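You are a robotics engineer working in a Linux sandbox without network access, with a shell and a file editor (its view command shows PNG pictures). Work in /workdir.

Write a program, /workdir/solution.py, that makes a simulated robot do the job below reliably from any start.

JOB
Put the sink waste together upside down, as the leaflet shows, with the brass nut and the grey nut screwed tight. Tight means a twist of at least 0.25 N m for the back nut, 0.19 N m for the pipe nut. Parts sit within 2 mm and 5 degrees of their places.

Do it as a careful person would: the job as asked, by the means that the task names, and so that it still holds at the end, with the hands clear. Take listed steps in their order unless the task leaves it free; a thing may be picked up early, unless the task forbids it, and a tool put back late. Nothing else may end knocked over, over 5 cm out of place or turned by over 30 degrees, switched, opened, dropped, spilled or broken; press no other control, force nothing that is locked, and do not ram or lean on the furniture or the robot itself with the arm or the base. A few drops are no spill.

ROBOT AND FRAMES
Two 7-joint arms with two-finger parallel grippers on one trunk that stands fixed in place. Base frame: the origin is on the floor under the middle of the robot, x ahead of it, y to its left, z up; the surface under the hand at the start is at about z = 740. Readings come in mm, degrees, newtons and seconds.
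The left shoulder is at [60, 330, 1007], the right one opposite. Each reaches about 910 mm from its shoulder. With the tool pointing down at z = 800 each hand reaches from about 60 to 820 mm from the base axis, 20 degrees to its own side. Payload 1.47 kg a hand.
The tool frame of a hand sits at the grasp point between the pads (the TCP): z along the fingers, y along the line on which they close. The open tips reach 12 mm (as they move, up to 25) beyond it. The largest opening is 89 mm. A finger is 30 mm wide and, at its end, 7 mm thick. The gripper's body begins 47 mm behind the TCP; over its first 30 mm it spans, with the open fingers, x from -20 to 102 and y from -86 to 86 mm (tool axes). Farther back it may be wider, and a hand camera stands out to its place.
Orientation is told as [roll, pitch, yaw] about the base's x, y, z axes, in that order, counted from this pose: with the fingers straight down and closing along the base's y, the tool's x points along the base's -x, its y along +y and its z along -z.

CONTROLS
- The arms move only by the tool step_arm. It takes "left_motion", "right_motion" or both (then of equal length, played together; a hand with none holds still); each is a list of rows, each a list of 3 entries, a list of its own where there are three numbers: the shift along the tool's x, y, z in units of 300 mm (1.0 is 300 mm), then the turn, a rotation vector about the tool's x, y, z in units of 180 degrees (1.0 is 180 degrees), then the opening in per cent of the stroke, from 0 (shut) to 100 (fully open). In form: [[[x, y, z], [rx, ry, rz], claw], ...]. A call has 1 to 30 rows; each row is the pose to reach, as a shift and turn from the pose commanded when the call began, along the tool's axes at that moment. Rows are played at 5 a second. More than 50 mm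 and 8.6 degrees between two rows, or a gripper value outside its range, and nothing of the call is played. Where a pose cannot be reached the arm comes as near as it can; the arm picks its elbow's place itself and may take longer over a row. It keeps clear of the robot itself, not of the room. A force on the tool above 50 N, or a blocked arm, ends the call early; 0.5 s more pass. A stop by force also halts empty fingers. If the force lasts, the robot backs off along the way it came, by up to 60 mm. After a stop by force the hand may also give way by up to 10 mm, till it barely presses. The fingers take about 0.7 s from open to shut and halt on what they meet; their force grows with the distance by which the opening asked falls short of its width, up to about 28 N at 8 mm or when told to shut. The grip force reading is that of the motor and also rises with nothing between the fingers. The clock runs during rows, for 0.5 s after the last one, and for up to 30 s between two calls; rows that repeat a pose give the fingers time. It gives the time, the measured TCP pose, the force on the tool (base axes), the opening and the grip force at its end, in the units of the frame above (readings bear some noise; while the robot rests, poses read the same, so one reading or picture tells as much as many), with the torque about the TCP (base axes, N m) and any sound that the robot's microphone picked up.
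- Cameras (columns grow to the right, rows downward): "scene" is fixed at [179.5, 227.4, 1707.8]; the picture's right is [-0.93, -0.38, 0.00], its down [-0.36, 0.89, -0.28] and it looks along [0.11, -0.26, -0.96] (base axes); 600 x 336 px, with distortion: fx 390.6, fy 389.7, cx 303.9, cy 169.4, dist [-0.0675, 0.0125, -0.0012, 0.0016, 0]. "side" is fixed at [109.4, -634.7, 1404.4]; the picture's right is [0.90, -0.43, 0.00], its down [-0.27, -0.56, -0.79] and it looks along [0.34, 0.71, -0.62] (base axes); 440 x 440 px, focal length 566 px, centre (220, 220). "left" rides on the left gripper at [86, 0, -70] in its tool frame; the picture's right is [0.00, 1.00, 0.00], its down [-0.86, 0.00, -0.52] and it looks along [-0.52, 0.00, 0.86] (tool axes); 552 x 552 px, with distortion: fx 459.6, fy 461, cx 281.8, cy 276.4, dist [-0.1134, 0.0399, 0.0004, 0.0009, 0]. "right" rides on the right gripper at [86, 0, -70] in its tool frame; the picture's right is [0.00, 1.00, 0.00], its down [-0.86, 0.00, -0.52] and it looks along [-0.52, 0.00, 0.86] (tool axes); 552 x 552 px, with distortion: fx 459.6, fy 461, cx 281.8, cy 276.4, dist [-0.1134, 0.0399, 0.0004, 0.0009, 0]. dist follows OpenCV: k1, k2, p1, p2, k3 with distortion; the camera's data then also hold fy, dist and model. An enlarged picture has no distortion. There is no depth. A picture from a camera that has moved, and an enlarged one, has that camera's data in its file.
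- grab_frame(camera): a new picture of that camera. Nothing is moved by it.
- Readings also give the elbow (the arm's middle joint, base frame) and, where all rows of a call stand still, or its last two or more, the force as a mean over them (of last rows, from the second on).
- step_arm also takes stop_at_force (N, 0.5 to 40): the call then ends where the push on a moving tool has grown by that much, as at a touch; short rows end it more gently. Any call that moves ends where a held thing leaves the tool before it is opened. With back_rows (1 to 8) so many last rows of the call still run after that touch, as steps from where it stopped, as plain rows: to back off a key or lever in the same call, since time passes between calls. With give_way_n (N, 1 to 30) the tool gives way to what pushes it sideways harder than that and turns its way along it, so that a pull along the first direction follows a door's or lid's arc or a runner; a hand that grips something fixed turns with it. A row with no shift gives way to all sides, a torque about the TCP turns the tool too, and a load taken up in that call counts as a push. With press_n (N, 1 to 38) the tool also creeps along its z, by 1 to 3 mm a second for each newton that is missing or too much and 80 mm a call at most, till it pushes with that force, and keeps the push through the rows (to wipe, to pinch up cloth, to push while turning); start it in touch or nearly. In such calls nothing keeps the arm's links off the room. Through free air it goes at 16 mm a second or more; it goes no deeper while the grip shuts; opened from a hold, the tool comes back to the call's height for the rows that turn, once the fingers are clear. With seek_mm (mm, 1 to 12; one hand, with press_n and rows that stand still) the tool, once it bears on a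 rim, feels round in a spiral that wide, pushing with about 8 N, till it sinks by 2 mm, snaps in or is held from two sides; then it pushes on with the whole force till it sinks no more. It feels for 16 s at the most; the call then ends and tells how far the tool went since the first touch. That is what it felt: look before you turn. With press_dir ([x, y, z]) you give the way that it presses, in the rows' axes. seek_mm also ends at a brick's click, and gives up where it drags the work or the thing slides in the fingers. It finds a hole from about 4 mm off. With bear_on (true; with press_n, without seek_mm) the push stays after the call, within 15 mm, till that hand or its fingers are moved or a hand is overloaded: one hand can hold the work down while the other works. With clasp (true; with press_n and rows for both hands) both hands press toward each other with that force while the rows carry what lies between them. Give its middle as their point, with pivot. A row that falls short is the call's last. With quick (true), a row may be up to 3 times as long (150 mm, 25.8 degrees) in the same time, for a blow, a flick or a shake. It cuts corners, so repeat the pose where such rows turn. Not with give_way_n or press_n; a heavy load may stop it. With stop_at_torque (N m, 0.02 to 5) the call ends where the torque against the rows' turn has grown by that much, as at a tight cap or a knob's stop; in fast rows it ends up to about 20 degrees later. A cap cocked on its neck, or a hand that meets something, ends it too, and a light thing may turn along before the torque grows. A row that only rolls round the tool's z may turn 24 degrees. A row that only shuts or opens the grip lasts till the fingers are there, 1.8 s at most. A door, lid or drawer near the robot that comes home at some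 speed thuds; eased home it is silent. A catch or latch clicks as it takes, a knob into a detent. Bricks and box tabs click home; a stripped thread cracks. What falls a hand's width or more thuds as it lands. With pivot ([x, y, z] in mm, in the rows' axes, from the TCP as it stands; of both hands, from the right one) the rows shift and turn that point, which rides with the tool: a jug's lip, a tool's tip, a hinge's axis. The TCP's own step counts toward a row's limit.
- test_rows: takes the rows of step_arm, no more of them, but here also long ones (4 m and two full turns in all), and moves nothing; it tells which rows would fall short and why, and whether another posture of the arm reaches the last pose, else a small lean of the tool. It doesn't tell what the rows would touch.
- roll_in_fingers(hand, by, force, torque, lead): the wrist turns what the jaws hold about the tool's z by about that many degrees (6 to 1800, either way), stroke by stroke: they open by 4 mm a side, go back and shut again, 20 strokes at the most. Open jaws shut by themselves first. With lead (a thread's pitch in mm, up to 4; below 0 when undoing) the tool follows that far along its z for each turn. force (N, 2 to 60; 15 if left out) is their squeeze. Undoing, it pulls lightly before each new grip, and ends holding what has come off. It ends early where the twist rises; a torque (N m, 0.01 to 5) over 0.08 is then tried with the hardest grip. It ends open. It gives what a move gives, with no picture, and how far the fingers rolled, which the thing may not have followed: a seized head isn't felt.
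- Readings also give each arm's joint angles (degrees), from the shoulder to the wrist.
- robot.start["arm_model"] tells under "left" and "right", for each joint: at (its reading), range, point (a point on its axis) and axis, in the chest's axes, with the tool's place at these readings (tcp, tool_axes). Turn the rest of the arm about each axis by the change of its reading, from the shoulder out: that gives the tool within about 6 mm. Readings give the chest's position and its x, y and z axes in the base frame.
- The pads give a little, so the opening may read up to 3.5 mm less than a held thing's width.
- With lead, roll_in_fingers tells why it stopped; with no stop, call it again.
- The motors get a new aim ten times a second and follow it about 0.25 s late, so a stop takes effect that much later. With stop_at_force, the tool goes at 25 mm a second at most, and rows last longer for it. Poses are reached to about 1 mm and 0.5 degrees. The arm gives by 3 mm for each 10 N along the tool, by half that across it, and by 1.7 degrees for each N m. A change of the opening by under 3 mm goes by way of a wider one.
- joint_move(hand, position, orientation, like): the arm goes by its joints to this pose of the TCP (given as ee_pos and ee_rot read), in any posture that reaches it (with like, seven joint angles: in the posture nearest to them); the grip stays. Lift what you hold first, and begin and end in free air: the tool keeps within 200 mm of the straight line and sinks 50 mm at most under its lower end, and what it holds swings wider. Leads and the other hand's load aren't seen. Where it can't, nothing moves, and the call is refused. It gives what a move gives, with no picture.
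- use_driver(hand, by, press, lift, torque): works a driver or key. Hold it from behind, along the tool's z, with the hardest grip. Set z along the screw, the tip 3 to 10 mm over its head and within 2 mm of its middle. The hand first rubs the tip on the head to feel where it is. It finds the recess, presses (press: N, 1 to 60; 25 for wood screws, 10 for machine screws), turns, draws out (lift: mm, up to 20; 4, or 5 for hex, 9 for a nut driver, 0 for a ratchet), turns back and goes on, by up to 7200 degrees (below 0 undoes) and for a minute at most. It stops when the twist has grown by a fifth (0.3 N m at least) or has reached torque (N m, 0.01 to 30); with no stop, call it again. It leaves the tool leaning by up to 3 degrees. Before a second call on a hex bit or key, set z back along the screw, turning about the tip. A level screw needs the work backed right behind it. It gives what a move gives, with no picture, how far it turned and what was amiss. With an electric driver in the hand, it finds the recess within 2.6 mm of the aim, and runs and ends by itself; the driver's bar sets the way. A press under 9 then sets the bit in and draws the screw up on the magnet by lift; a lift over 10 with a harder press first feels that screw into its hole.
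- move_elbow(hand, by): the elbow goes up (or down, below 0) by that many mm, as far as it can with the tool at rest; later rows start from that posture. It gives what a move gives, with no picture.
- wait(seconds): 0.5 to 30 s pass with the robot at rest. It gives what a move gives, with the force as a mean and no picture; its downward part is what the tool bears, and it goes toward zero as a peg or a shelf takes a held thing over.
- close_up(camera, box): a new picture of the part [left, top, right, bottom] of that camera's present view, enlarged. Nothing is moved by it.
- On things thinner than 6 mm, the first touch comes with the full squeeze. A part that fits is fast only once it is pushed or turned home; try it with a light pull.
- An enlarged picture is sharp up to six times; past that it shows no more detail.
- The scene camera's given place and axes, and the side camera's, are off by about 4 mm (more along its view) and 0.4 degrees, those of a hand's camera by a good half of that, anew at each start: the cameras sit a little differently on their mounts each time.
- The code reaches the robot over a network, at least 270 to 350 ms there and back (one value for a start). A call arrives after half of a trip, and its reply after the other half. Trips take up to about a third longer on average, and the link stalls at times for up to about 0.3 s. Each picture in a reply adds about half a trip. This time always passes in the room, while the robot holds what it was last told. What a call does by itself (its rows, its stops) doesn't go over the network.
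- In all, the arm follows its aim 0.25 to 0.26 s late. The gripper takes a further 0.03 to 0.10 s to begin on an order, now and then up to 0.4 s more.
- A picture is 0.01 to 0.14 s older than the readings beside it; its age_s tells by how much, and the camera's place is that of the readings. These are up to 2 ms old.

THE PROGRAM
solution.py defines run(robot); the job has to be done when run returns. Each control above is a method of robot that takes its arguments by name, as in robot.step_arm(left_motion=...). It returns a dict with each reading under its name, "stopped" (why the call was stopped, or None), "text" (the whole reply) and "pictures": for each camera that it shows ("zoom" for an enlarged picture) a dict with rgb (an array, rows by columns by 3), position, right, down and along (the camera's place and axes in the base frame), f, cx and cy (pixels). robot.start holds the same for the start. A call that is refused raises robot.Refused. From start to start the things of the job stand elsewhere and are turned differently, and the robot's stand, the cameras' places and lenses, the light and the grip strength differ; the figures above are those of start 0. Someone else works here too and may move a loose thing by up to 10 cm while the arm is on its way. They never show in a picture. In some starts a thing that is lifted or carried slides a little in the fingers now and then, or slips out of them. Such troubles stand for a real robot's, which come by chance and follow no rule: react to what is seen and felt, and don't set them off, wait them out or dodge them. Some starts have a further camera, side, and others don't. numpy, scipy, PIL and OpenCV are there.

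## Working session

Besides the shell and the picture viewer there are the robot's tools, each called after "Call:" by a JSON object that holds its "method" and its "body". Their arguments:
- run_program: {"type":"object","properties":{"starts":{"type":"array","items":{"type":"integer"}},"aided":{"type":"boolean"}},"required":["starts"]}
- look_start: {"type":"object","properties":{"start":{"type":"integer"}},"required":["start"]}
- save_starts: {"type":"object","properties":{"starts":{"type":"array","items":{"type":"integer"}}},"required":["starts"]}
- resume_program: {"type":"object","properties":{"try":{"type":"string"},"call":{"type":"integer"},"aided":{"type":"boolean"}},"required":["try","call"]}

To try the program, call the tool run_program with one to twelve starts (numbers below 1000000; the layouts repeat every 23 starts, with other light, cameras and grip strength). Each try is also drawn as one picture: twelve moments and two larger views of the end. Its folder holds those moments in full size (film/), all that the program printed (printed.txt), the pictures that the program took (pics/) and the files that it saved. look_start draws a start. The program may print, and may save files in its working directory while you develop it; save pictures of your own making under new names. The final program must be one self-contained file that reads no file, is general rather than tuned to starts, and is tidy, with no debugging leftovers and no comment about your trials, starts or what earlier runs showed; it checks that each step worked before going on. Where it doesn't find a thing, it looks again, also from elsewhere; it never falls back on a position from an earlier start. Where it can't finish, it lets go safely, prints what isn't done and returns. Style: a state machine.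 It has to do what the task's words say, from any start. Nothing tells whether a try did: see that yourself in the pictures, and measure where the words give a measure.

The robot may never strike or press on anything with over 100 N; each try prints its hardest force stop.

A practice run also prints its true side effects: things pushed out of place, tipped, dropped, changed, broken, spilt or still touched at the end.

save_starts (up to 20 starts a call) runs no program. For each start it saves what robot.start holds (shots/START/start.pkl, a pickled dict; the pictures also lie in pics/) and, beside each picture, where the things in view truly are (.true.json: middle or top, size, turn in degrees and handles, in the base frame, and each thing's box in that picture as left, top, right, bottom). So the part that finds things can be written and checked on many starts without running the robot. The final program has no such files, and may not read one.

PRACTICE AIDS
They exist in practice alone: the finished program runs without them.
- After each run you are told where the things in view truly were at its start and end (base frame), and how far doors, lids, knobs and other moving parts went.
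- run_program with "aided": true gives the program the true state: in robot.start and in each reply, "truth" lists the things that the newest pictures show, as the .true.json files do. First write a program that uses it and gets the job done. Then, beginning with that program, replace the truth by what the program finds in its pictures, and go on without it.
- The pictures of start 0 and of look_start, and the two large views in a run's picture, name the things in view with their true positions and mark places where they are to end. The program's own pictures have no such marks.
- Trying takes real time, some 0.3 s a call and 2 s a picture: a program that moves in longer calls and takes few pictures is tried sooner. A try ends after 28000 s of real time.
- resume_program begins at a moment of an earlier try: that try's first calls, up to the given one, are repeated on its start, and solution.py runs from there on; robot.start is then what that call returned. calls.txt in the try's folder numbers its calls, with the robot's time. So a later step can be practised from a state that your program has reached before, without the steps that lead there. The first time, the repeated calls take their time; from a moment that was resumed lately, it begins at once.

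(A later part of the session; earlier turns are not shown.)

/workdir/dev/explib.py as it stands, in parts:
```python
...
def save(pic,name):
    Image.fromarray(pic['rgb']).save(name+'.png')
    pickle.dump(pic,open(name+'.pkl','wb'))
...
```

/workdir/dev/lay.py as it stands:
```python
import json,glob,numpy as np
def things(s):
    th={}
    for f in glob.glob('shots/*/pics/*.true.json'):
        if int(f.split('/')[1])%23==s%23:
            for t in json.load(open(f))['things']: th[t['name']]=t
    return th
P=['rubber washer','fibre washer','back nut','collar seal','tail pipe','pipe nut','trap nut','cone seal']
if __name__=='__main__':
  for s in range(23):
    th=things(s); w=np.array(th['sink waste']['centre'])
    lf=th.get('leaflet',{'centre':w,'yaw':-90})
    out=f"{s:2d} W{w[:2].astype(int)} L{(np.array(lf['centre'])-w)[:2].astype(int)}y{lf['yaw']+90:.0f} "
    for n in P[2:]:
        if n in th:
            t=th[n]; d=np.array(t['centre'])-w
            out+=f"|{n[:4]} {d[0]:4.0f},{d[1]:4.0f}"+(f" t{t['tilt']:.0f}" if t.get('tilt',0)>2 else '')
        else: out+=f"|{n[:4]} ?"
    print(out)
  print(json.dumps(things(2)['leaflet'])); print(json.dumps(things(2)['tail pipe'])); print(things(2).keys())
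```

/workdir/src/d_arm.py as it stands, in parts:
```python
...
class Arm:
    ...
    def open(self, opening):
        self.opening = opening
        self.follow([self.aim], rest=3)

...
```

```bash
cd /workdir; awk '/STATE tighten back nut t593/{p=1} p{print; n++} n>40{exit}' runs/025_start2/printed.txt | cut -c1-200;  awk '/STATE screw pipe nut t1854/{p=1} p{print; n++} n>50{exit}' runs/025_start2/printed.txt | cut -c1-200; cat dev/e8.py
```

```text
STATE tighten back nut t593.6 cpu65
    TWIST -0.008 [ 0.  -0.1 -0. ]
      l step_4 t603.7 [381.3, -9.1, 785.4] [0.4, -0.2, -100.1] F [0.27, -0.01, 0.27] T [0.02, 0.06, 0.02] g 61.2 27.4 q [33, 17, 12, 129, -6, 33, 131]  
      l step_7 t606.0 [382.2, -10.4, 783.7] [0.2, -0.4, -100.4] F [-3.48, 3.24, 17.43] T [0.12, 0.36, -0.13] g 60.8 26.5 q [33, 17, 12, 129, -6, 33, 130]  
      l step_5 t607.9 [382.3, -10.5, 783.6] [0.1, -0.4, -100.3] F [-4.69, 6.29, 25.54] T [0.2, 0.54, -0.1] g 60.8 26.1 q [33, 17, 12, 128, -6, 33, 130]  
      l step_4 t609.6 [382.3, -10.6, 783.5] [0.1, -0.5, -100.3] F [-6.27, 6.85, 31.64] T [0.24, 0.57, -0.05] g 60.8 26.6 q [33, 17, 12, 128, -6, 33, 130]  
      l step_4 t611.3 [382.4, -10.6, 783.5] [0.2, -0.6, -100.2] F [-4.11, 3.85, 31.42] T [0.26, 0.72, -0.03] g 60.8 25.7 q [33, 17, 12, 129, -6, 33, 130]  
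      l step_5 t613.2 [382.4, -10.9, 783.5] [0.1, -0.6, -102.3] F [-5.42, 3.73, 31.64] T [0.21, 0.52, 0.21] g 60.8 25.8 q [33, 17, 13, 128, -6, 33, 128]  
    TWIST 0.072 [-4.2  3.4 31.1]
      l step_5 t623.3 [383.0, -12.0, 783.7] [0.2, -0.8, -105.4] F [-3.84, 0.65, 30.02] T [0.33, 0.58, 0.22] g 60.8 25.9 q [32, 17, 13, 128, -6, 33, 125]  
    TWIST 0.045 [-3.4  0.9 29.9]
      l step_5 t633.4 [383.3, -12.7, 783.9] [0.2, -0.7, -108.4] F [-4.07, -0.46, 29.1] T [0.29, 0.49, 0.33] g 60.8 26.0 q [32, 18, 14, 128, -7, 33, 123]  
    TWIST 0.071 [-3.1 -0.  29.4]
      l step_5 t643.4 [383.3, -13.6, 783.5] [0.2, -0.5, -111.6] F [-2.55, -2.12, 27.11] T [0.31, 0.77, 0.16] g 60.8 25.8 q [31, 18, 14, 128, -7, 33, 120]  
    TWIST 0.020 [-2.  -1.8 27.1]
      l step_5 t653.4 [383.5, -13.8, 783.5] [0.2, -0.6, -114.3] F [-3.6, -2.02, 28.74] T [0.31, 0.51, 0.25] g 60.8 26.1 q [31, 18, 15, 128, -7, 33, 117]  
    TWIST 0.090 [-3.1 -1.7 28.6]
      l step_5 t663.6 [383.5, -14.3, 783.6] [0.2, -0.5, -117.6] F [-2.6, -2.29, 28.52] T [0.29, 0.84, 0.3] g 60.8 26.0 q [30, 18, 15, 128, -8, 34, 114]  
    TWIST 0.092 [-2.2 -2.1 28.2]
      l step_5 t673.7 [383.5, -14.7, 783.6] [0.2, -0.4, -120.8] F [-3.15, -2.72, 28.55] T [0.36, 0.75, 0.39] g 60.8 25.9 q [30, 18, 16, 128, -8, 34, 111]  
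    TWIST 0.078 [-2.6 -2.4 28.8]
      l step_5 t683.8 [383.3, -14.6, 783.6] [0.2, -0.5, -123.4] F [-3.22, -4.17, 27.88] T [0.34, 0.63, 0.35] g 60.8 26.2 q [29, 18, 16, 128, -8, 34, 109]  
    TWIST 0.141 [-2.3 -4.  28. ]
      l step_5 t693.9 [383.0, -14.7, 783.6] [0.3, -0.4, -126.5] F [-4.08, -3.94, 28.55] T [0.42, 0.75, 0.36] g 60.8 26.1 q [29, 18, 17, 128, -9, 34, 106]  
    TWIST 0.143 [-3.7 -3.6 28.4]
      l step_5 t704.0 [382.9, -14.6, 783.7] [0.3, -0.5, -129.6] F [-4.45, -4.8, 26.52] T [0.48, 0.56, 0.32] g 60.8 26.5 q [28, 18, 17, 128, -9, 34, 103]  
    TWIST 0.080 [-3.5 -4.  26.8]
      l step_5 t714.0 [382.9, -14.3, 783.7] [0.2, -0.4, -132.5] F [-4.83, -4.8, 26.52] T [0.49, 0.53, 0.32] g 60.8 25.8 q [28, 18, 18, 128, -9, 34, 101]  
    TWIST 0.152 [-4.7 -4.  27.4]
      l step_5 t724.1 [383.0, -14.2, 783.7] [0.2, -0.4, -135.6] F [-4.72, -2.88, 29.16] T [0.66, 0.63, 0.42] g 60.8 26.6 q [27, 18, 18, 128, -9, 34, 98]  
    TWIST 0.170 [-4.5 -2.4 29. ]
      l step_6 t734.4 [382.6, -11.1, 783.7] [0.4, -0.3, -135.9] F [1.61, -4.55, 11.92] T [0.26, 0.3, 0.09] g 60.8 25.8 q [27, 18, 18, 128, -9, 33, 97]  
      l step_5 t736.3 [382.1, -9.4, 783.7] [0.3, -0.3, -135.9] F [1.46, -2.47, 6.14] T [0.18, 0.17, 0.03] g 60.8 25.7 q [27, 17, 18, 129, -9, 33, 97]  
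      l step_4 t738.0 [381.8, -9.2, 783.7] [0.3, -0.3, -135.9] F [1.67, -1.57, 4.81] T [0.13, 0.15, -0.01] g 60.8 26.0 q [27, 17, 18, 129, -9, 33, 97]  
      l step_4 t739.6 [380.7, -7.6, 783.8] [0.1, -0.3, -136.0] F [0.8, -1.68, 2.17] T [0.11, 0.1, 0.02] g 60.8 25.9 q [27, 17, 18, 129, -9, 34, 97]  
      l step_4 t741.5 [380.6, -7.5, 782.8] [0.4, 0.1, -136.0] F [0.33, -0.13, 0.43] T [0.0, -0.02, 0.02] g 77.7 0.0 q [27, 17, 18, 129, -10, 33, 98]  
      l step_8 t744.0 [380.9, -8.7, 785.4] [0.2, -0.2, -100.0] F [0.33, -0.17, -0.09] T [-0.05, 0.0, -0.02] g 77.7 0.1 q [33, 17, 12, 129, -6, 33, 131]  
Setback: the back nut took a twist of only 0.18 N m
STATE recover back nut t744.0 cpu66
STATE reach_nut back nut t744.0 cpu66
      l step_2 t746.0 [380.2, -9.7, 830.4] [0.3, -0.2, -100.0] F [0.5, 0.6, 0.3] T [-0.02, 0.0, -0.02] g 77.7 0.1 q [33, 11, 13, 128, -4, 40, 129]  
STATE screw pipe nut t1854.2 cpu97
      l step_4 t1856.1 [385.7, 7.6, 809.1] [0.0, 42.7, 100.3] F [0.14, 0.21, 0.14] T [0.0, -0.04, 0.02] g 52.3 27.0 q [38, 7, 1, 143, 102, 26, -136]  
      l step_5 t1858.0 [386.0, 7.3, 809.1] [0.0, 42.7, 100.3] F [-2.22, 2.7, 7.05] T [0.02, 0.05, 0.0] g 52.3 27.1 q [38, 7, 1, 143, 102, 26, -136]  
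      l step_4 t1859.7 [386.6, 6.4, 809.2] [0.0, 42.9, 100.3] F [-1.28, 2.38, 10.1] T [0.02, 0.12, -0.02] g 52.3 27.1 q [38, 8, 1, 143, 102, 26, -136]  
      l step_4 t1861.4 [386.6, 6.4, 809.2] [0.0, 42.9, 100.3] F [-1.54, 2.36, 10.23] T [0.05, 0.11, 0.0] g 52.3 27.0 q [38, 8, 1, 143, 102, 26, -136]  
      l step_4 t1863.1 [386.6, 6.4, 809.2] [-0.1, 43.0, 100.2] F [-0.48, 1.43, 11.73] T [0.06, 0.11, -0.02] g 52.3 27.4 q [37, 8, 1, 143, 103, 26, -136]  
      l step_14 t1864.7 [390.0, 6.2, 809.1] [-0.1, 43.1, 84.4] F [-0.3, 0.5, -0.4] T [0.01, 0.01, 0.0] g 52.3 26.6 q [34, 11, -1, 139, 82, 37, -134] stopped in row 3 (left hand): the torque grew by th
      l step_4 t1866.6 [389.9, 6.0, 809.1] [-0.1, 43.1, 84.4] F [0.18, 0.05, -0.08] T [0.04, -0.01, -0.02] g 68.8 0.1 q [34, 11, -1, 139, 82, 37, -134]  
      l step_6 t1868.7 [385.9, 5.9, 809.3] [0.2, 43.4, 100.0] F [-0.41, -0.28, 0.03] T [0.02, 0.01, 0.0] g 68.8 0.1 q [37, 8, 2, 143, 102, 27, -136]  
STATE tighten pipe nut t1868.7 cpu97
    TWIST 0.010 [ 0. -0.  0.]
      l step_4 t1878.7 [385.6, 6.3, 809.5] [0.1, 43.4, 100.1] F [0.83, -0.25, 0.33] T [-0.01, -0.01, 0.01] g 53.2 26.8 q [37, 8, 2, 143, 103, 27, -136]  
      l step_5 t1880.6 [386.8, 4.1, 809.2] [0.1, 43.6, 100.0] F [-1.35, 3.24, 10.64] T [-0.11, 0.15, 0.0] g 53.2 26.5 q [37, 8, 2, 142, 103, 27, -137]  
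      l step_4 t1882.3 [386.9, 4.0, 809.2] [0.0, 43.6, 99.9] F [-3.18, 4.81, 15.07] T [-0.08, 0.14, 0.01] g 53.2 26.9 q [37, 8, 2, 142, 103, 27, -137]  
      l step_4 t1884.0 [386.9, 4.0, 809.2] [0.0, 43.7, 99.9] F [-1.37, 3.53, 15.9] T [-0.11, 0.15, 0.01] g 53.2 26.5 q [37, 8, 2, 142, 103, 27, -137]  
      l step_4 t1885.7 [386.9, 3.9, 809.0] [-0.2, 43.9, 99.9] F [-2.59, 4.65, 20.04] T [-0.11, 0.16, 0.05] g 53.2 26.9 q [37, 8, 2, 142, 104, 27, -138]  
      l step_5 t1887.6 [387.9, 2.4, 807.8] [0.0, 44.0, 96.9] F [-0.36, 1.14, 14.88] T [-0.2, 0.18, 0.21] g 53.2 26.9 q [36, 9, 1, 142, 99, 29, -137]  
    TWIST 0.129 [-0.   0.6 15.1]
      l step_5 t1897.7 [388.2, 1.9, 807.8] [-0.1, 44.0, 93.9] F [-0.51, -0.99, 14.65] T [-0.07, 0.22, 0.16] g 53.2 27.5 q [35, 9, 1, 141, 96, 31, -136]  
    TWIST 0.153 [-0.3 -0.7 14.8]
      l step_5 t1907.8 [389.0, 2.4, 807.6] [-0.1, 44.1, 91.0] F [-1.76, -2.2, 14.81] T [-0.1, 0.21, 0.21] g 53.2 26.7 q [35, 10, 0, 140, 91, 33, -136]  
    TWIST 0.144 [-0.5 -0.6 14.2]
      l step_5 t1917.9 [389.3, 2.4, 807.6] [-0.2, 43.8, 87.8] F [0.16, -2.27, 14.58] T [-0.16, 0.15, 0.2] g 53.2 26.8 q [34, 10, 0, 140, 87, 35, -135]  
    TWIST 0.149 [ 0.2 -2.1 14.6]
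      l step_5 t1928.2 [389.5, 2.3, 807.6] [-0.3, 43.8, 84.9] F [-0.73, -0.99, 14.7] T [-0.18, 0.19, 0.21] g 53.2 26.4 q [33, 11, 0, 139, 84, 37, -135]  
    TWIST 0.145 [-0.8 -1.2 14.4]
      l step_5 t1938.2 [390.1, 2.6, 807.5] [-0.3, 43.9, 81.9] F [-0.25, -1.74, 15.06] T [-0.08, 0.24, 0.2] g 53.2 26.8 q [33, 12, 0, 138, 80, 39, -135]  
    TWIST 0.170 [-0.2 -1.4 15.4]
      l step_5 t1948.3 [390.9, 2.6, 807.3] [-0.3, 44.0, 79.0] F [-1.61, -0.94, 15.98] T [-0.04, 0.23, 0.13] g 53.2 26.8 q [32, 13, -1, 136, 77, 41, -135]  
    TWIST 0.176 [-1.2 -0.9 15.7]
      l step_5 t1958.5 [391.4, 2.6, 807.3] [-0.3, 43.8, 75.7] F [-0.06, -1.5, 12.51] T [-0.08, 0.18, 0.19] g 53.2 26.9 q [32, 14, -1, 135, 74, 43, -135]  
    TWIST 0.147 [ 0.1 -1.8 13. ]
      l step_5 t1968.6 [391.4, 2.9, 807.3] [-0.3, 43.8, 72.8] F [-0.38, -1.27, 13.02] T [-0.1, 0.18, 0.2] g 53.2 27.4 q [32, 14, -1, 134, 71, 45, -135]  
    TWIST 0.155 [ 0.1 -1.9 13.2]
      l step_5 t1978.8 [391.8, 2.8, 807.3] [-0.3, 43.8, 70.0] F [-0.9, -1.91, 13.69] T [-0.05, 0.18, 0.2] g 53.2 26.9 q [31, 15, -2, 132, 68, 47, -136]  
    TWIST 0.169 [-1.1 -1.4 13.9]
      l step_5 t1989.0 [392.7, 2.2, 807.2] [-0.3, 43.9, 66.9] F [-0.27, -1.57, 15.43] T [-0.04, 0.2, 0.17] g 53.2 26.5 q [31, 16, -2, 131, 65, 49, -136]  
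    TWIST 0.184 [-0.2 -1.4 15.4]
      l step_5 t1999.1 [393.1, 1.9, 807.2] [-0.4, 43.9, 63.6] F [-1.16, -1.52, 16.87] T [-0.08, 0.41, 0.22] g 53.2 27.1 q [30, 18, -2, 129, 63, 52, -137]  
    TWIST 0.164 [-1.4 -1.4 16.5]
      l step_5 t2009.3 [392.7, 3.0, 807.1] [-0.3, 43.8, 63.5] F [0.42, -2.22, 8.45] T [-0.13, 0.13, 0.09] g 53.2 26.3 q [30, 18, -2, 129, 62, 52, -137]  
      l step_4 t2011.0 [392.2, 4.0, 807.2] [-0.3, 43.7, 63.5] F [0.76, -1.95, 3.84] T [-0.14, 0.1, 0.06] g 53.2 26.7 q [30, 17, -2, 129, 62, 52, -137]  
      l step_4 t2012.7 [392.2, 4.0, 807.2] [-0.3, 43.7, 63.6] F [0.09, -1.18, 2.66] T [-0.2, 0.02, 0.07] g 53.2 26.4 q [30, 17, -2, 129, 62, 52, -137]  
      l step_4 t2014.5 [392.2, 4.0, 807.2] [-0.3, 43.7, 63.6] F [0.39, -1.5, 2.75] T [-0.19, 0.01, 0.02] g 53.2 26.8 q [30, 17, -2, 129, 62, 52, -137]  
      l step_4 t2016.4 [392.0, 5.0, 806.4] [0.0, 43.3, 63.8] F [0.27, -0.03, 0.3] T [-0.01, 0.01, 0.02] g 69.1 0.1 q [31, 17, -2, 129, 62, 51, -136]  
      l step_8 t2018.9 [386.1, 6.0, 808.7] [0.2, 43.0, 99.9] F [0.02, 0.09, -0.03] T [0.01, 0.0, 0.0] g 69.1 0.2 q [35, 8, 3, 143, 102, 26, -136]  
Setback: the pipe nut took a twist of only 0.17 N m
STATE recover pipe nut t2018.9 cpu98
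STATE reach_nut pipe nut t2018.9 cpu98
      l step_2 t2020.7 [385.5, 6.8, 854.6] [0.1, 42.9, 99.8] F [-0.8, -1.1, 0.1] T [0.01, 0.01, 0.01] g 69.1 0.0 q [35, 0, 3, 145, 90, 26, -122]  
      l step_4 t2022.3 [385.8, 6.8, 854.3] [0.2, 43.0, 99.8] F [0.06, 0.05, -0.09] T [-0.02, 0.0, -0.02] g 69.1 0.1 q [35, 0, 3, 145, 90, 26, -123]  
ALL=['sink waste','collar seal','tail pipe','pipe nut','trap nut','cone seal']
def place(robot,a,part,yaw,foot,top,low):
    T=truth(robot,[part.name],('scene','side')); t=T[part.name]
    g=2*part.grip_radius; off=part.grip_height+tip_reach(g); R=tool_axes(yaw)
    G=Pose(np.r_[t['centre'][:2],t['foot_top_z'][0]+off],R)
    a.opening=g+16; a.move(Pose(np.r_[a.pose.p[:2],980],a.pose.R))
    a.jump(Pose(np.r_[G.p[:2],980],R)); a.move(G.shifted(UP*25)); a.settle(G.shifted(UP*25)); a.move(G,step=10); a.settle(G)
    a.open(0)
    W=np.array(truth(robot,[],(a.side,'scene'))['sink waste']['centre'],float)
    A=Pose(np.r_[W[:2],top+8+off],R)
    a.move(Pose(np.r_[G.p[:2],max(A.p[2],G.p[2]+110)],R),Pose(np.r_[A.p[:2],max(A.p[2],G.p[2]+110)],R),A); a.settle(A)
    T=truth(robot,[part.name,'sink waste','tail pipe'],(a.side,))
    A=a.pose.shifted(flat(np.array(T['sink waste' if part is PIPE else 'tail pipe']['centre'])-T[part.name]['centre'])); a.settle(A)
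    z=top+8
    while z>low:
        z=max(low,z-(4 if z>top-26 else 15))
        if a.move(Pose(np.r_[A.p[:2],z+off],R),step=2,stop_at_force=8): break
    truth(robot,[part.name,'tail pipe'],(a.side,))
    a.open(g+14); truth(robot,[part.name,'tail pipe'],(a.side,))
    a.move(Pose(np.r_[A.p[:2],960],R)); truth(robot,ALL,(a.side,))
def run(robot):
    link=Link(robot); robot.start['arm_model']=MODEL; robot.start['pictures']={s:robot.grab_frame(camera=s)['pictures'][s] for s in ('left','right')}
    link.call('wait',seconds=.5)
    a=Arm(link,'right')
    N=['pipe nut','sink waste']
    T=truth(robot,N,('right',)); c=np.array(T['pipe nut']['centre'],float)
    def grip(yaw,c):
        R=tool_axes(yaw,43); return Pose(c+UP*3-R@[0,0,12],R)
    a.opening=67; a.move(grip(-40,c)); a.settle()
    for newtons,sweep in ((15,15),(25,15),(36,15),(36,15),(36,-8),(36,30)):
        a.open(0); a.bear(newtons); truth(robot,N,('right',))
        for k in range(abs(sweep)//3):
            a.follow([a.aim.turned(-UP*t*np.sign(sweep),c) for t in (1,2,3)])
            T=truth(robot,[],('right',))
            print('CURVE',newtons,'tool %.1f'%azimuth(-a.pose.R[:,0]),'twist %.2f'%a.twist(c),'Fz',a.force[2],'waste',T['sink waste']['yaw'],'rel',wrap(T['sink waste']['yaw']-T['pipe nut']['yaw']))
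        a.bear(0); a.open(67)
        T=truth(robot,N,('right',)); print('CURVE released rel',wrap(T['sink waste']['yaw']-T['pipe nut']['yaw']))
        a.move(grip(-40,c)); a.settle()
    a.move(a.aim.shifted(UP*170)); a.jump(Pose(np.array([380,-100,980.]),tool_axes(-90)))
    place(robot,a,TRAP_NUT,-90,809,891,810)
    place(robot,a,CONE,180,812,891,827)
    for k in range(3): link.call('wait',seconds=3); truth(robot,['cone seal'],('right',))
    Image.fromarray(a.look(c+UP*30,70).rgb).save('done.png')
```

View /workdir/runs/025_start2/film.png

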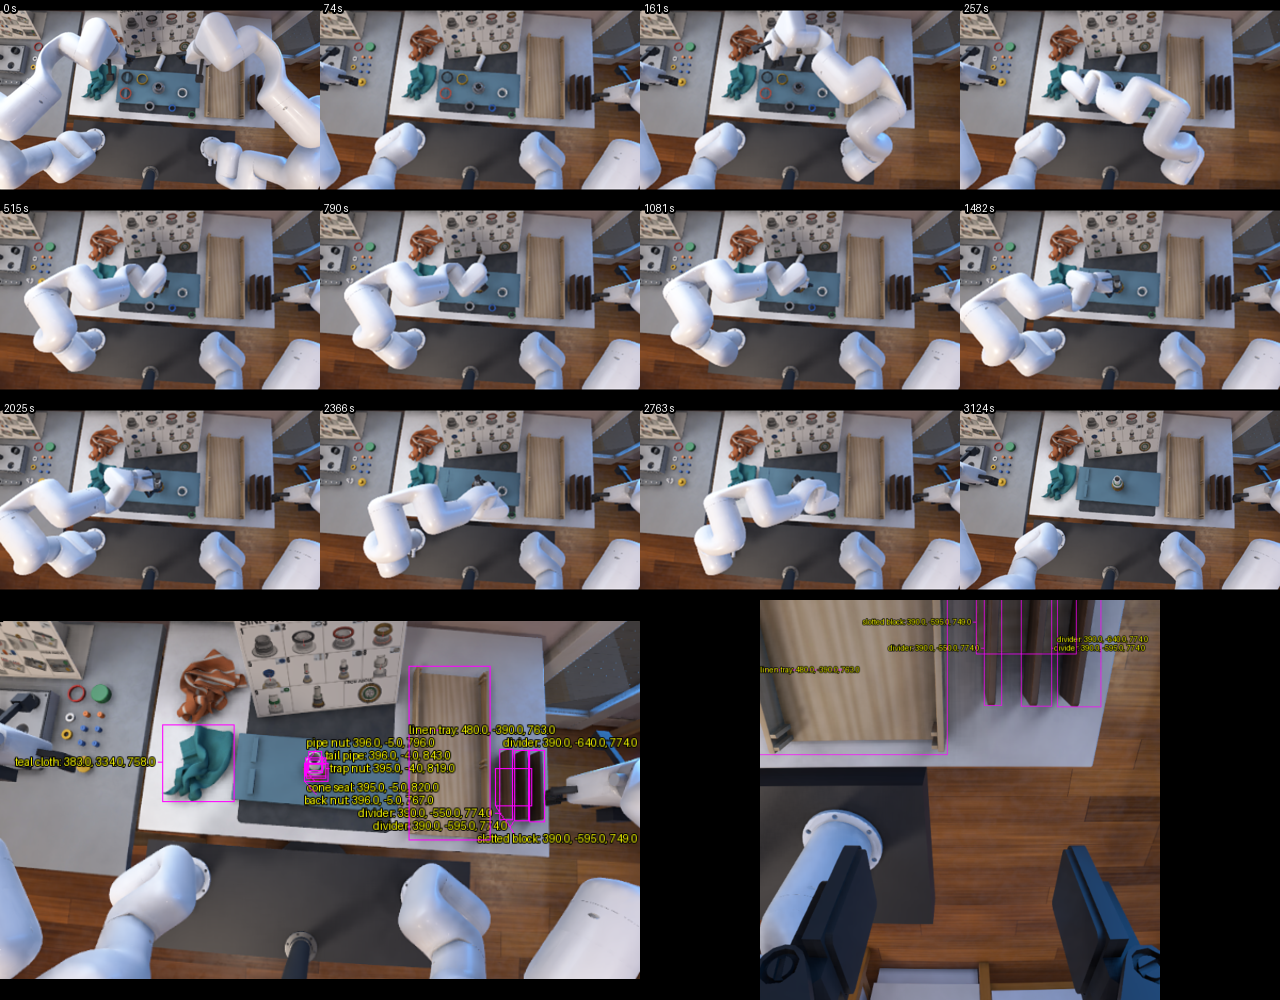

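```bash
cd /workdir; ls view | head -80; grep -E "CURVE" runs/02[0-4]_start0/printed.txt | cut -c1-150 | head -120
```

```text
a.png
d
m.png
m2.png
o0.png
o4.png
o8.png
runs/024_start0/printed.txt:CURVE 15 tool -42.7 twist 0.17 Fz 12.67 waste 147.0 rel 30.0
runs/024_start0/printed.txt:CURVE 15 tool -45.4 twist 0.17 Fz 12.56 waste 145.0 rel 31.0
runs/024_start0/printed.txt:CURVE 15 tool -48.8 twist 0.19 Fz 12.63 waste 143.0 rel 32.0
runs/024_start0/printed.txt:CURVE 15 tool -51.3 twist 0.17 Fz 12.88 waste 141.0 rel 33.0
runs/024_start0/printed.txt:CURVE 15 tool -54.8 twist 0.16 Fz 13.32 waste 137.0 rel 32.0
runs/024_start0/printed.txt:CURVE released rel 33.0
runs/024_start0/printed.txt:CURVE 25 tool -42.5 twist 0.15 Fz 21.35 waste 137.0 rel 34.0
runs/024_start0/printed.txt:CURVE 25 tool -45.5 twist 0.20 Fz 19.98 waste 136.0 rel 36.0
runs/024_start0/printed.txt:CURVE 25 tool -48.0 twist 0.25 Fz 19.29 waste 134.0 rel 36.0
runs/024_start0/printed.txt:CURVE 25 tool -51.2 twist 0.25 Fz 19.04 waste 132.0 rel 37.0
runs/024_start0/printed.txt:CURVE 25 tool -54.2 twist 0.16 Fz 16.73 waste 129.0 rel 37.0
runs/024_start0/printed.txt:CURVE released rel 38.0
runs/024_start0/printed.txt:CURVE 36 tool -42.1 twist 0.26 Fz 22.52 waste 127.0 rel 38.0
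runs/024_start0/printed.txt:CURVE 36 tool -45.5 twist 0.31 Fz 23.12 waste 124.0 rel 38.0
runs/024_start0/printed.txt:CURVE 36 tool -48.4 twist 0.28 Fz 22.14 waste 121.0 rel 38.0
runs/024_start0/printed.txt:CURVE 36 tool -51.4 twist 0.28 Fz 21.18 waste 118.0 rel 38.0
runs/024_start0/printed.txt:CURVE 36 tool -54.3 twist 0.29 Fz 21.49 waste 115.0 rel 38.0
runs/024_start0/printed.txt:CURVE released rel 38.0
runs/024_start0/printed.txt:CURVE 36 tool -42.4 twist 0.35 Fz 26.4 waste 114.0 rel 37.0
runs/024_start0/printed.txt:CURVE 36 tool -45.0 twist 0.32 Fz 25.92 waste 112.0 rel 38.0
runs/024_start0/printed.txt:CURVE 36 tool -48.6 twist 0.25 Fz 26.09 waste 109.0 rel 38.0
runs/024_start0/printed.txt:CURVE 36 tool -51.4 twist 0.29 Fz 24.99 waste 106.0 rel 38.0
runs/024_start0/printed.txt:CURVE 36 tool -54.5 twist 0.23 Fz 25.89 waste 103.0 rel 38.0
runs/024_start0/printed.txt:CURVE released rel 38.0
runs/024_start0/printed.txt:CURVE 36 tool -37.4 twist -0.29 Fz 24.03 waste 104.0 rel 38.0
runs/024_start0/printed.txt:CURVE 36 tool -34.8 twist -0.30 Fz 24.43 waste 106.0 rel 38.0
runs/024_start0/printed.txt:CURVE released rel 38.0
runs/024_start0/printed.txt:CURVE 36 tool -42.3 twist 0.20 Fz 21.55 waste 104.0 rel 39.0
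runs/024_start0/printed.txt:CURVE 36 tool -45.2 twist 0.26 Fz 21.3 waste 102.0 rel 40.0
runs/024_start0/printed.txt:CURVE 36 tool -48.0 twist 0.34 Fz 21.65 waste 99.0 rel 39.0
runs/024_start0/printed.txt:CURVE 36 tool -51.3 twist 0.29 Fz 21.18 waste 96.0 rel 40.0
runs/024_start0/printed.txt:CURVE 36 tool -54.3 twist 0.26 Fz 21.5 waste 93.0 rel 39.0
runs/024_start0/printed.txt:CURVE 36 tool -57.3 twist 0.28 Fz 21.1 waste 90.0 rel 39.0
runs/024_start0/printed.txt:CURVE 36 tool -60.3 twist 0.31 Fz 22.11 waste 87.0 rel 40.0
runs/024_start0/printed.txt:CURVE 36 tool -63.2 twist 0.29 Fz 21.83 waste 84.0 rel 39.0
runs/024_start0/printed.txt:CURVE 36 tool -66.3 twist 0.25 Fz 22.16 waste 81.0 rel 39.0
runs/024_start0/printed.txt:CURVE 36 tool -69.6 twist 0.33 Fz 21.56 waste 78.0 rel 40.0
runs/024_start0/printed.txt:CURVE released rel 39.0
```

```bash
cd /workdir; for d in runs/0{04,05,06,07,08,09,10,11,12,13,14,18,19,20,21,22,23,24}_*; do echo $d $(wc -l < $d/calls.txt) $(tail -1 $d/calls.txt | cut -c1-80); done; grep -l roll_in runs/*/calls.txt; grep -l press_n runs/*/calls.txt;  python dev/lay.py | head -40
```

```text
runs/004_start0 17 17 15.7 s close_up
runs/005_start0 55 55 63.1 s close_up
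runs/006_start2 37 37 58.8 s close_up
runs/007_start0 22 22 33.0 s grab_frame
runs/008_start0 46 46 146.8 s grab_frame
runs/009_start0 66 66 112.3 s step_arm
runs/010_start8 110 110 133.3 s close_up
runs/011_start0 182 182 307.3 s step_arm
runs/012_start0 155 155 302.6 s grab_frame
runs/013_start0 230 230 427.9 s grab_frame
runs/014_start0 354 354 561.6 s grab_frame
runs/018_start0 330 330 579.5 s grab_frame
runs/019_start0 333 333 583.5 s grab_frame
runs/020_start0 275 275 488.6 s test_rows
runs/021_start0 333 333 586.7 s grab_frame
runs/022_start0 429 429 744.0 s step_arm
runs/023_start0 558 558 1024.9 s step_arm
runs/024_start0 795 795 1374.6 s close_up
runs/008_start0/calls.txt
 0 W[380 -10] L[287  -2]y-1 |back   45,  97|coll -144, 175|tail   -7,-170|pipe   99, -16|trap -133,-173|cone  -59, 103
 1 W[530 -60] L[0 0]y0 |back   45,  97|coll -131, 201|tail -141,-220|pipe -132,  38|trap   19,-102|cone -112, -64 t15
 2 W[380 -10] L[300   1]y10 |back   45,  97|coll -109, -85 t21|tail  149,   1 t93|pipe -107,  41 t15|trap  -21,-138|cone -142,-200
 3 W[ 580 -110] L[274   8]y1 |back   45,  97|coll -107,  72 t25|tail  -89,-189|pipe -113, -31 t13|trap   90,  -1|cone  115,-192 t14
 4 W[380 -10] L[280 -36]y-5 |back   45,  97|coll  -97, -39|tail   84, -44|pipe -118,-166 t11|trap   88,-192|cone  -29,-152
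 5 W[380 -10] L[263 -31]y2 |back    0,  95|coll  -84,  16|tail -151, -99|pipe  104, -87 t18|trap   36,-175|cone -111,-188 t16
 6 W[380  40] L[285   0]y8 |back -118,  15 t9|coll   53, 100|tail  144, -71 t93|pipe  -75,-113|trap   13,-197|cone  -70,-217
 7 W[430  40] L[266 -23]y-3 |back  105,  53 t13|coll  -86,  85|tail -162, -90 t94|pipe -122,-162 t10|trap   92,-203|cone    3,-119
 8 W[530 -60] L[276  -7]y2 |back   94,  13|coll -120, -35|tail -138,-196|pipe -134,  80|trap   85,-103|cone -125,-122
 9 W[380 -10] L[295  -2]y-13 |back  -87, -37|coll  -78,  93|tail  -16,-133|pipe -105,-161 t17|trap   74,-212|cone  -16,-200
10 W[430 -10] L[268 -21]y-2 |back   79,-105|coll  105,  64 t29|tail -154,-154 t94|pipe   78,-223|trap   -5,-193|cone -108,  23 t17
11 W[430  40] L[287 -16]y6 |back   45,  97|coll -124, -28|tail   -6,-171|pipe  -73, 103|trap -141,-133|cone  104,-207 t22
12 W[380 -10] L[284   8]y4 |back   45,  97|coll  -50, 100|tail  -34,-182|pipe -111,-204 t14|trap   86, -18|cone  -90,  30
13 W[380 -10] L[272  -6]y-7 |back   45,  97|coll -140,  48|tail   -8,-101|pipe  -83, -57|trap -135,-197|cone  -12,-170
14 W[430  40] L[273  -4]y3 |back   45,  97|coll -141,  22|tail -146, -52|pipe  -26, -87|trap   69,-142|cone -138,-160
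15 W[380 -10] L[256 -19]y0 |back -116,  63 t10|coll -150, 227|tail   98, -69|pipe -143,-222|trap   79,-156|cone -112, -63 t15
16 W[430 -10] L[296 -27]y-7 |back   45,  97|coll  113, -99 t17|tail  -92,-210|pipe  -93,-113|trap   79,-194|cone -135, -35
17 W[380  90] L[255 -20]y4 |back   45,  97|coll   82,   1|tail -121,-172|pipe -138,  14|trap  -21, -88|cone   21,-216
18 W[530 -60] L[0 0]y0 |back   45,  97|coll -134,  98|tail   84,-160|pipe  -16,-179|trap   96, -26|cone -111, -97 t15
19 W[430  90] L[283 -34]y-5 |back   61,  92|coll  -72,  24|tail   97,-185|pipe -106, -69 t17|trap  -36,  92|cone -141,-196
20 W[530 -60] L[0 0]y0 |back   45,  97|coll  -83, -60|tail   77,-168|pipe  -97,  30|trap  108,  19 t15|cone -142,-126
21 W[480 -10] L[275 -26]y4 |back   98, -10|coll   87,  65|tail   13,-113|pipe  -92,-178|trap   57,-203|cone -114,  73 t14
22 W[430  40] L[274  -9]y-7 |back -110,  67 t11|coll  116,  76|tail -152, -22 t93|pipe  -84,-177|trap   24,-215|cone   99, -29
{"name": "leaflet", "centre": [680.0, -9.0, 873.0], "size": [420.0, 193.0, 265.0], "yaw": -80.0, "tilt": 0, "foot_top_z": [740.0, 1005.0], "box": [-10, 233, 282, 570]}
{"name": "tail pipe", "centre": [529.0, -9.0, 758.0], "size": [41.0, 41.0, 95.0], "yaw": -109.0, "tilt": 93, "foot_top_z": [731.0, 786.0], "box": [-10, 162, 47, 276]}
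dict_keys(['rubber washer', 'fibre washer', 'collar seal', 'tail pipe', 'trap nut', 'cone seal', 'back nut', 'pipe nut', 'teal cloth', 'sink waste', 'parts board', 'leaflet', 'orange towel', 'linen tray', 'divider'])
```

```bash
cd /workdir; cat runs/008_start0/calls.txt | cut -c1-100 | head -50; cat runs/008_start0/printed.txt | cut -c1-330 | tail -40; ls pics runs/003_start0 runs/004_start0
```

```text
1 1.9 s step_arm
2 4.2 s step_arm
3 6.1 s step_arm
4 7.5 s step_arm
5 9.3 s step_arm
6 11.2 s step_arm
7 13.6 s step_arm
8 14.1 s grab_frame
9 15.9 s step_arm
10 17.3 s step_arm
11 20.0 s step_arm
12 20.4 s grab_frame
13 22.3 s step_arm
14 24.0 s step_arm
15 24.4 s grab_frame
16 26.7 s step_arm
17 28.6 s step_arm
18 30.0 s step_arm
19 32.0 s step_arm
20 33.9 s step_arm
21 36.3 s step_arm
22 36.8 s grab_frame
23 38.6 s step_arm
24 40.0 s step_arm
25 42.6 s step_arm
26 43.0 s grab_frame
27 44.8 s step_arm
28 46.5 s step_arm
29 46.8 s grab_frame
30 48.8 s step_arm
31 50.6 s step_arm
32 52.1 s step_arm
33 54.0 s step_arm
34 55.9 s step_arm
35 58.0 s step_arm
36 58.3 s grab_frame
37 60.2 s step_arm
38 61.6 s step_arm
39 63.1 s step_arm
40 63.5 s grab_frame
41 89.9 s roll_in_fingers
42 90.2 s grab_frame
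43 118.2 s roll_in_fingers
44 118.5 s grab_frame
45 146.4 s roll_in_fingers
46 146.8 s grab_frame
right_ee_rot: [0.0, 0.0, 0.0]
right_contact_force: [0.9, -0.2, -0.1]
right_mean force: [0.03, 0.0, 0.13]
right_wrist_torque: [-0.01, -0.02, -0.01]
right_finger_gap: 88.5
right_grasp_force: 0.1
right_joint angles: [35.8, -35.9, -26.6, 131.4, -15.4, 81.9, -164.0]
right_elbow: [-36.7, -425.6, 1274.6]
chest position: [0.0, -0.0, 1007.0]
chest axes: [[1.0, 0.0, 0.0], [0.0, 1.0, 0.0], [0.0, 0.0, 1.0]]
fingers rolled: 360.0
strokes: 3
   TRUE back nut [383.0, -10.0, 775.0] -89.0 0 [768.0, 783.0]
   TRUE sink waste [383.0, -10.0, 771.0] 116.0 0 [748.0, 794.0]
roll_in_fingers {'hand': 'left', 'by': 360, 'force': 20, 'torque': 0.3, 'lead': 2.0} t 146.4 [383.5, -8.8, 793.9] [-0.9, -0.1, -0.1] F [-0.6, -0.6, 0.1] T [-0.01, 0.0, -0.01] gap 77.2 0.1 stopped None []
t: 146.4
left_ee_pos: [383.5, -8.8, 793.9]
left_ee_rot: [-0.9, -0.1, -0.1]
left_contact_force: [-0.6, -0.6, 0.1]
left_mean force: [0.0, -0.13, -0.15]
left_wrist_torque: [-0.01, 0.0, -0.01]
left_finger_gap: 77.2
left_grasp_force: 0.1
left_joint angles: [154.1, -56.9, -100.5, 124.0, -66.2, 63.5, -90.6]
left_elbow: [308.4, 391.9, 1158.6]
right_ee_pos: [380.2, -329.9, 1050.6]
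right_ee_rot: [0.0, 0.0, 0.0]
right_contact_force: [-0.5, 0.5, 0.2]
right_mean force: [-0.12, -0.07, -0.1]
right_wrist_torque: [-0.01, 0.0, 0.0]
right_finger_gap: 88.5
right_grasp_force: 0.1
right_joint angles: [35.8, -35.9, -26.6, 131.4, -15.4, 81.9, -164.0]
right_elbow: [-36.7, -425.6, 1274.6]
chest position: [0.0, -0.0, 1007.0]
chest axes: [[1.0, 0.0, 0.0], [0.0, 1.0, 0.0], [0.0, 0.0, 1.0]]
fingers rolled: 360.0
strokes: 3
   TRUE back nut [383.0, -9.0, 775.0] -90.0 0 [767.0, 782.0]
   TRUE sink waste [383.0, -9.0, 771.0] -125.0 0 [748.0, 794.0]
pics:

runs/003_start0:
calls.txt
film
film.png
leaf.pkl
leaf.png
leafz0.pkl
leafz0.png
leafz1.pkl
leafz1.png
leafz2.pkl
leafz2.png
leafz3.pkl
leafz3.png
leafz4.pkl
leafz4.png
leafz5.pkl
leafz5.png
leafz6.pkl
leafz6.png
leafz7.pkl
leafz7.png
leafz8.pkl
leafz8.png
pics
printed.txt
solution.py

runs/004_start0:
calls.txt
film
film.png
leaf-115.pkl
leaf-115.png
leaf90.pkl
leaf90.png
leafz0.pkl
leafz0.png
leafz1.pkl
leafz1.png
leafz10.pkl
leafz10.png
leafz11.pkl
leafz11.png
leafz2.pkl
leafz2.png
leafz3.pkl
leafz3.png
leafz4.pkl
leafz4.png
leafz5.pkl
leafz5.png
leafz6.pkl
leafz6.png
leafz7.pkl
leafz7.png
leafz8.pkl
leafz8.png
leafz9.pkl
leafz9.png
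pics
printed.txt
solution.py
```

View /workdir/runs/004_start0/leaf-115.png

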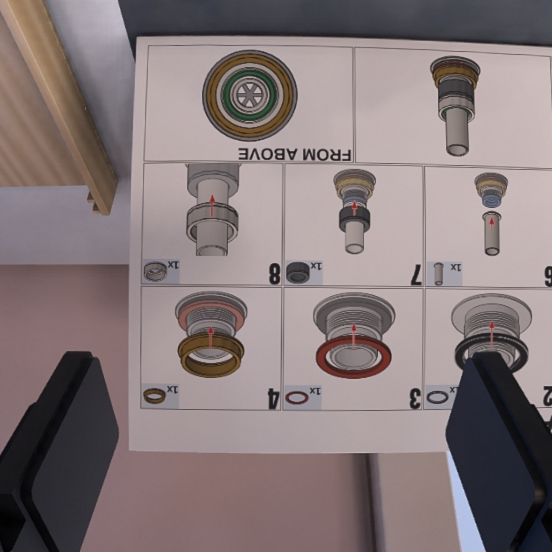

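```bash
cd /workdir; python - <<'E'
from PIL import Image
ims=[Image.open(f'runs/004_start0/leafz{k}.png') for k in range(12)]
print([i.size for i in ims])
W=Image.new('RGB',(4*400,3*400))
for k,i in enumerate(ims): W.paste(i.resize((400,400)),(k%4*400,k//4*400))
W.save('view/leaf_all.png')
E
ls runs/025_start0 | grep -v "^v"; cat runs/025_start2/calls.txt | tail -3
```

```text
[(552, 552), (552, 552), (552, 552), (552, 552), (552, 552), (552, 552), (552, 552), (552, 552), (552, 552), (552, 552), (552, 552), (552, 552)]
calls.txt
film
film.png
pics
printed.txt
solution.py
1711 3118.9 s step_arm
1712 3121.7 s joint_move
1713 3123.4 s step_arm
```

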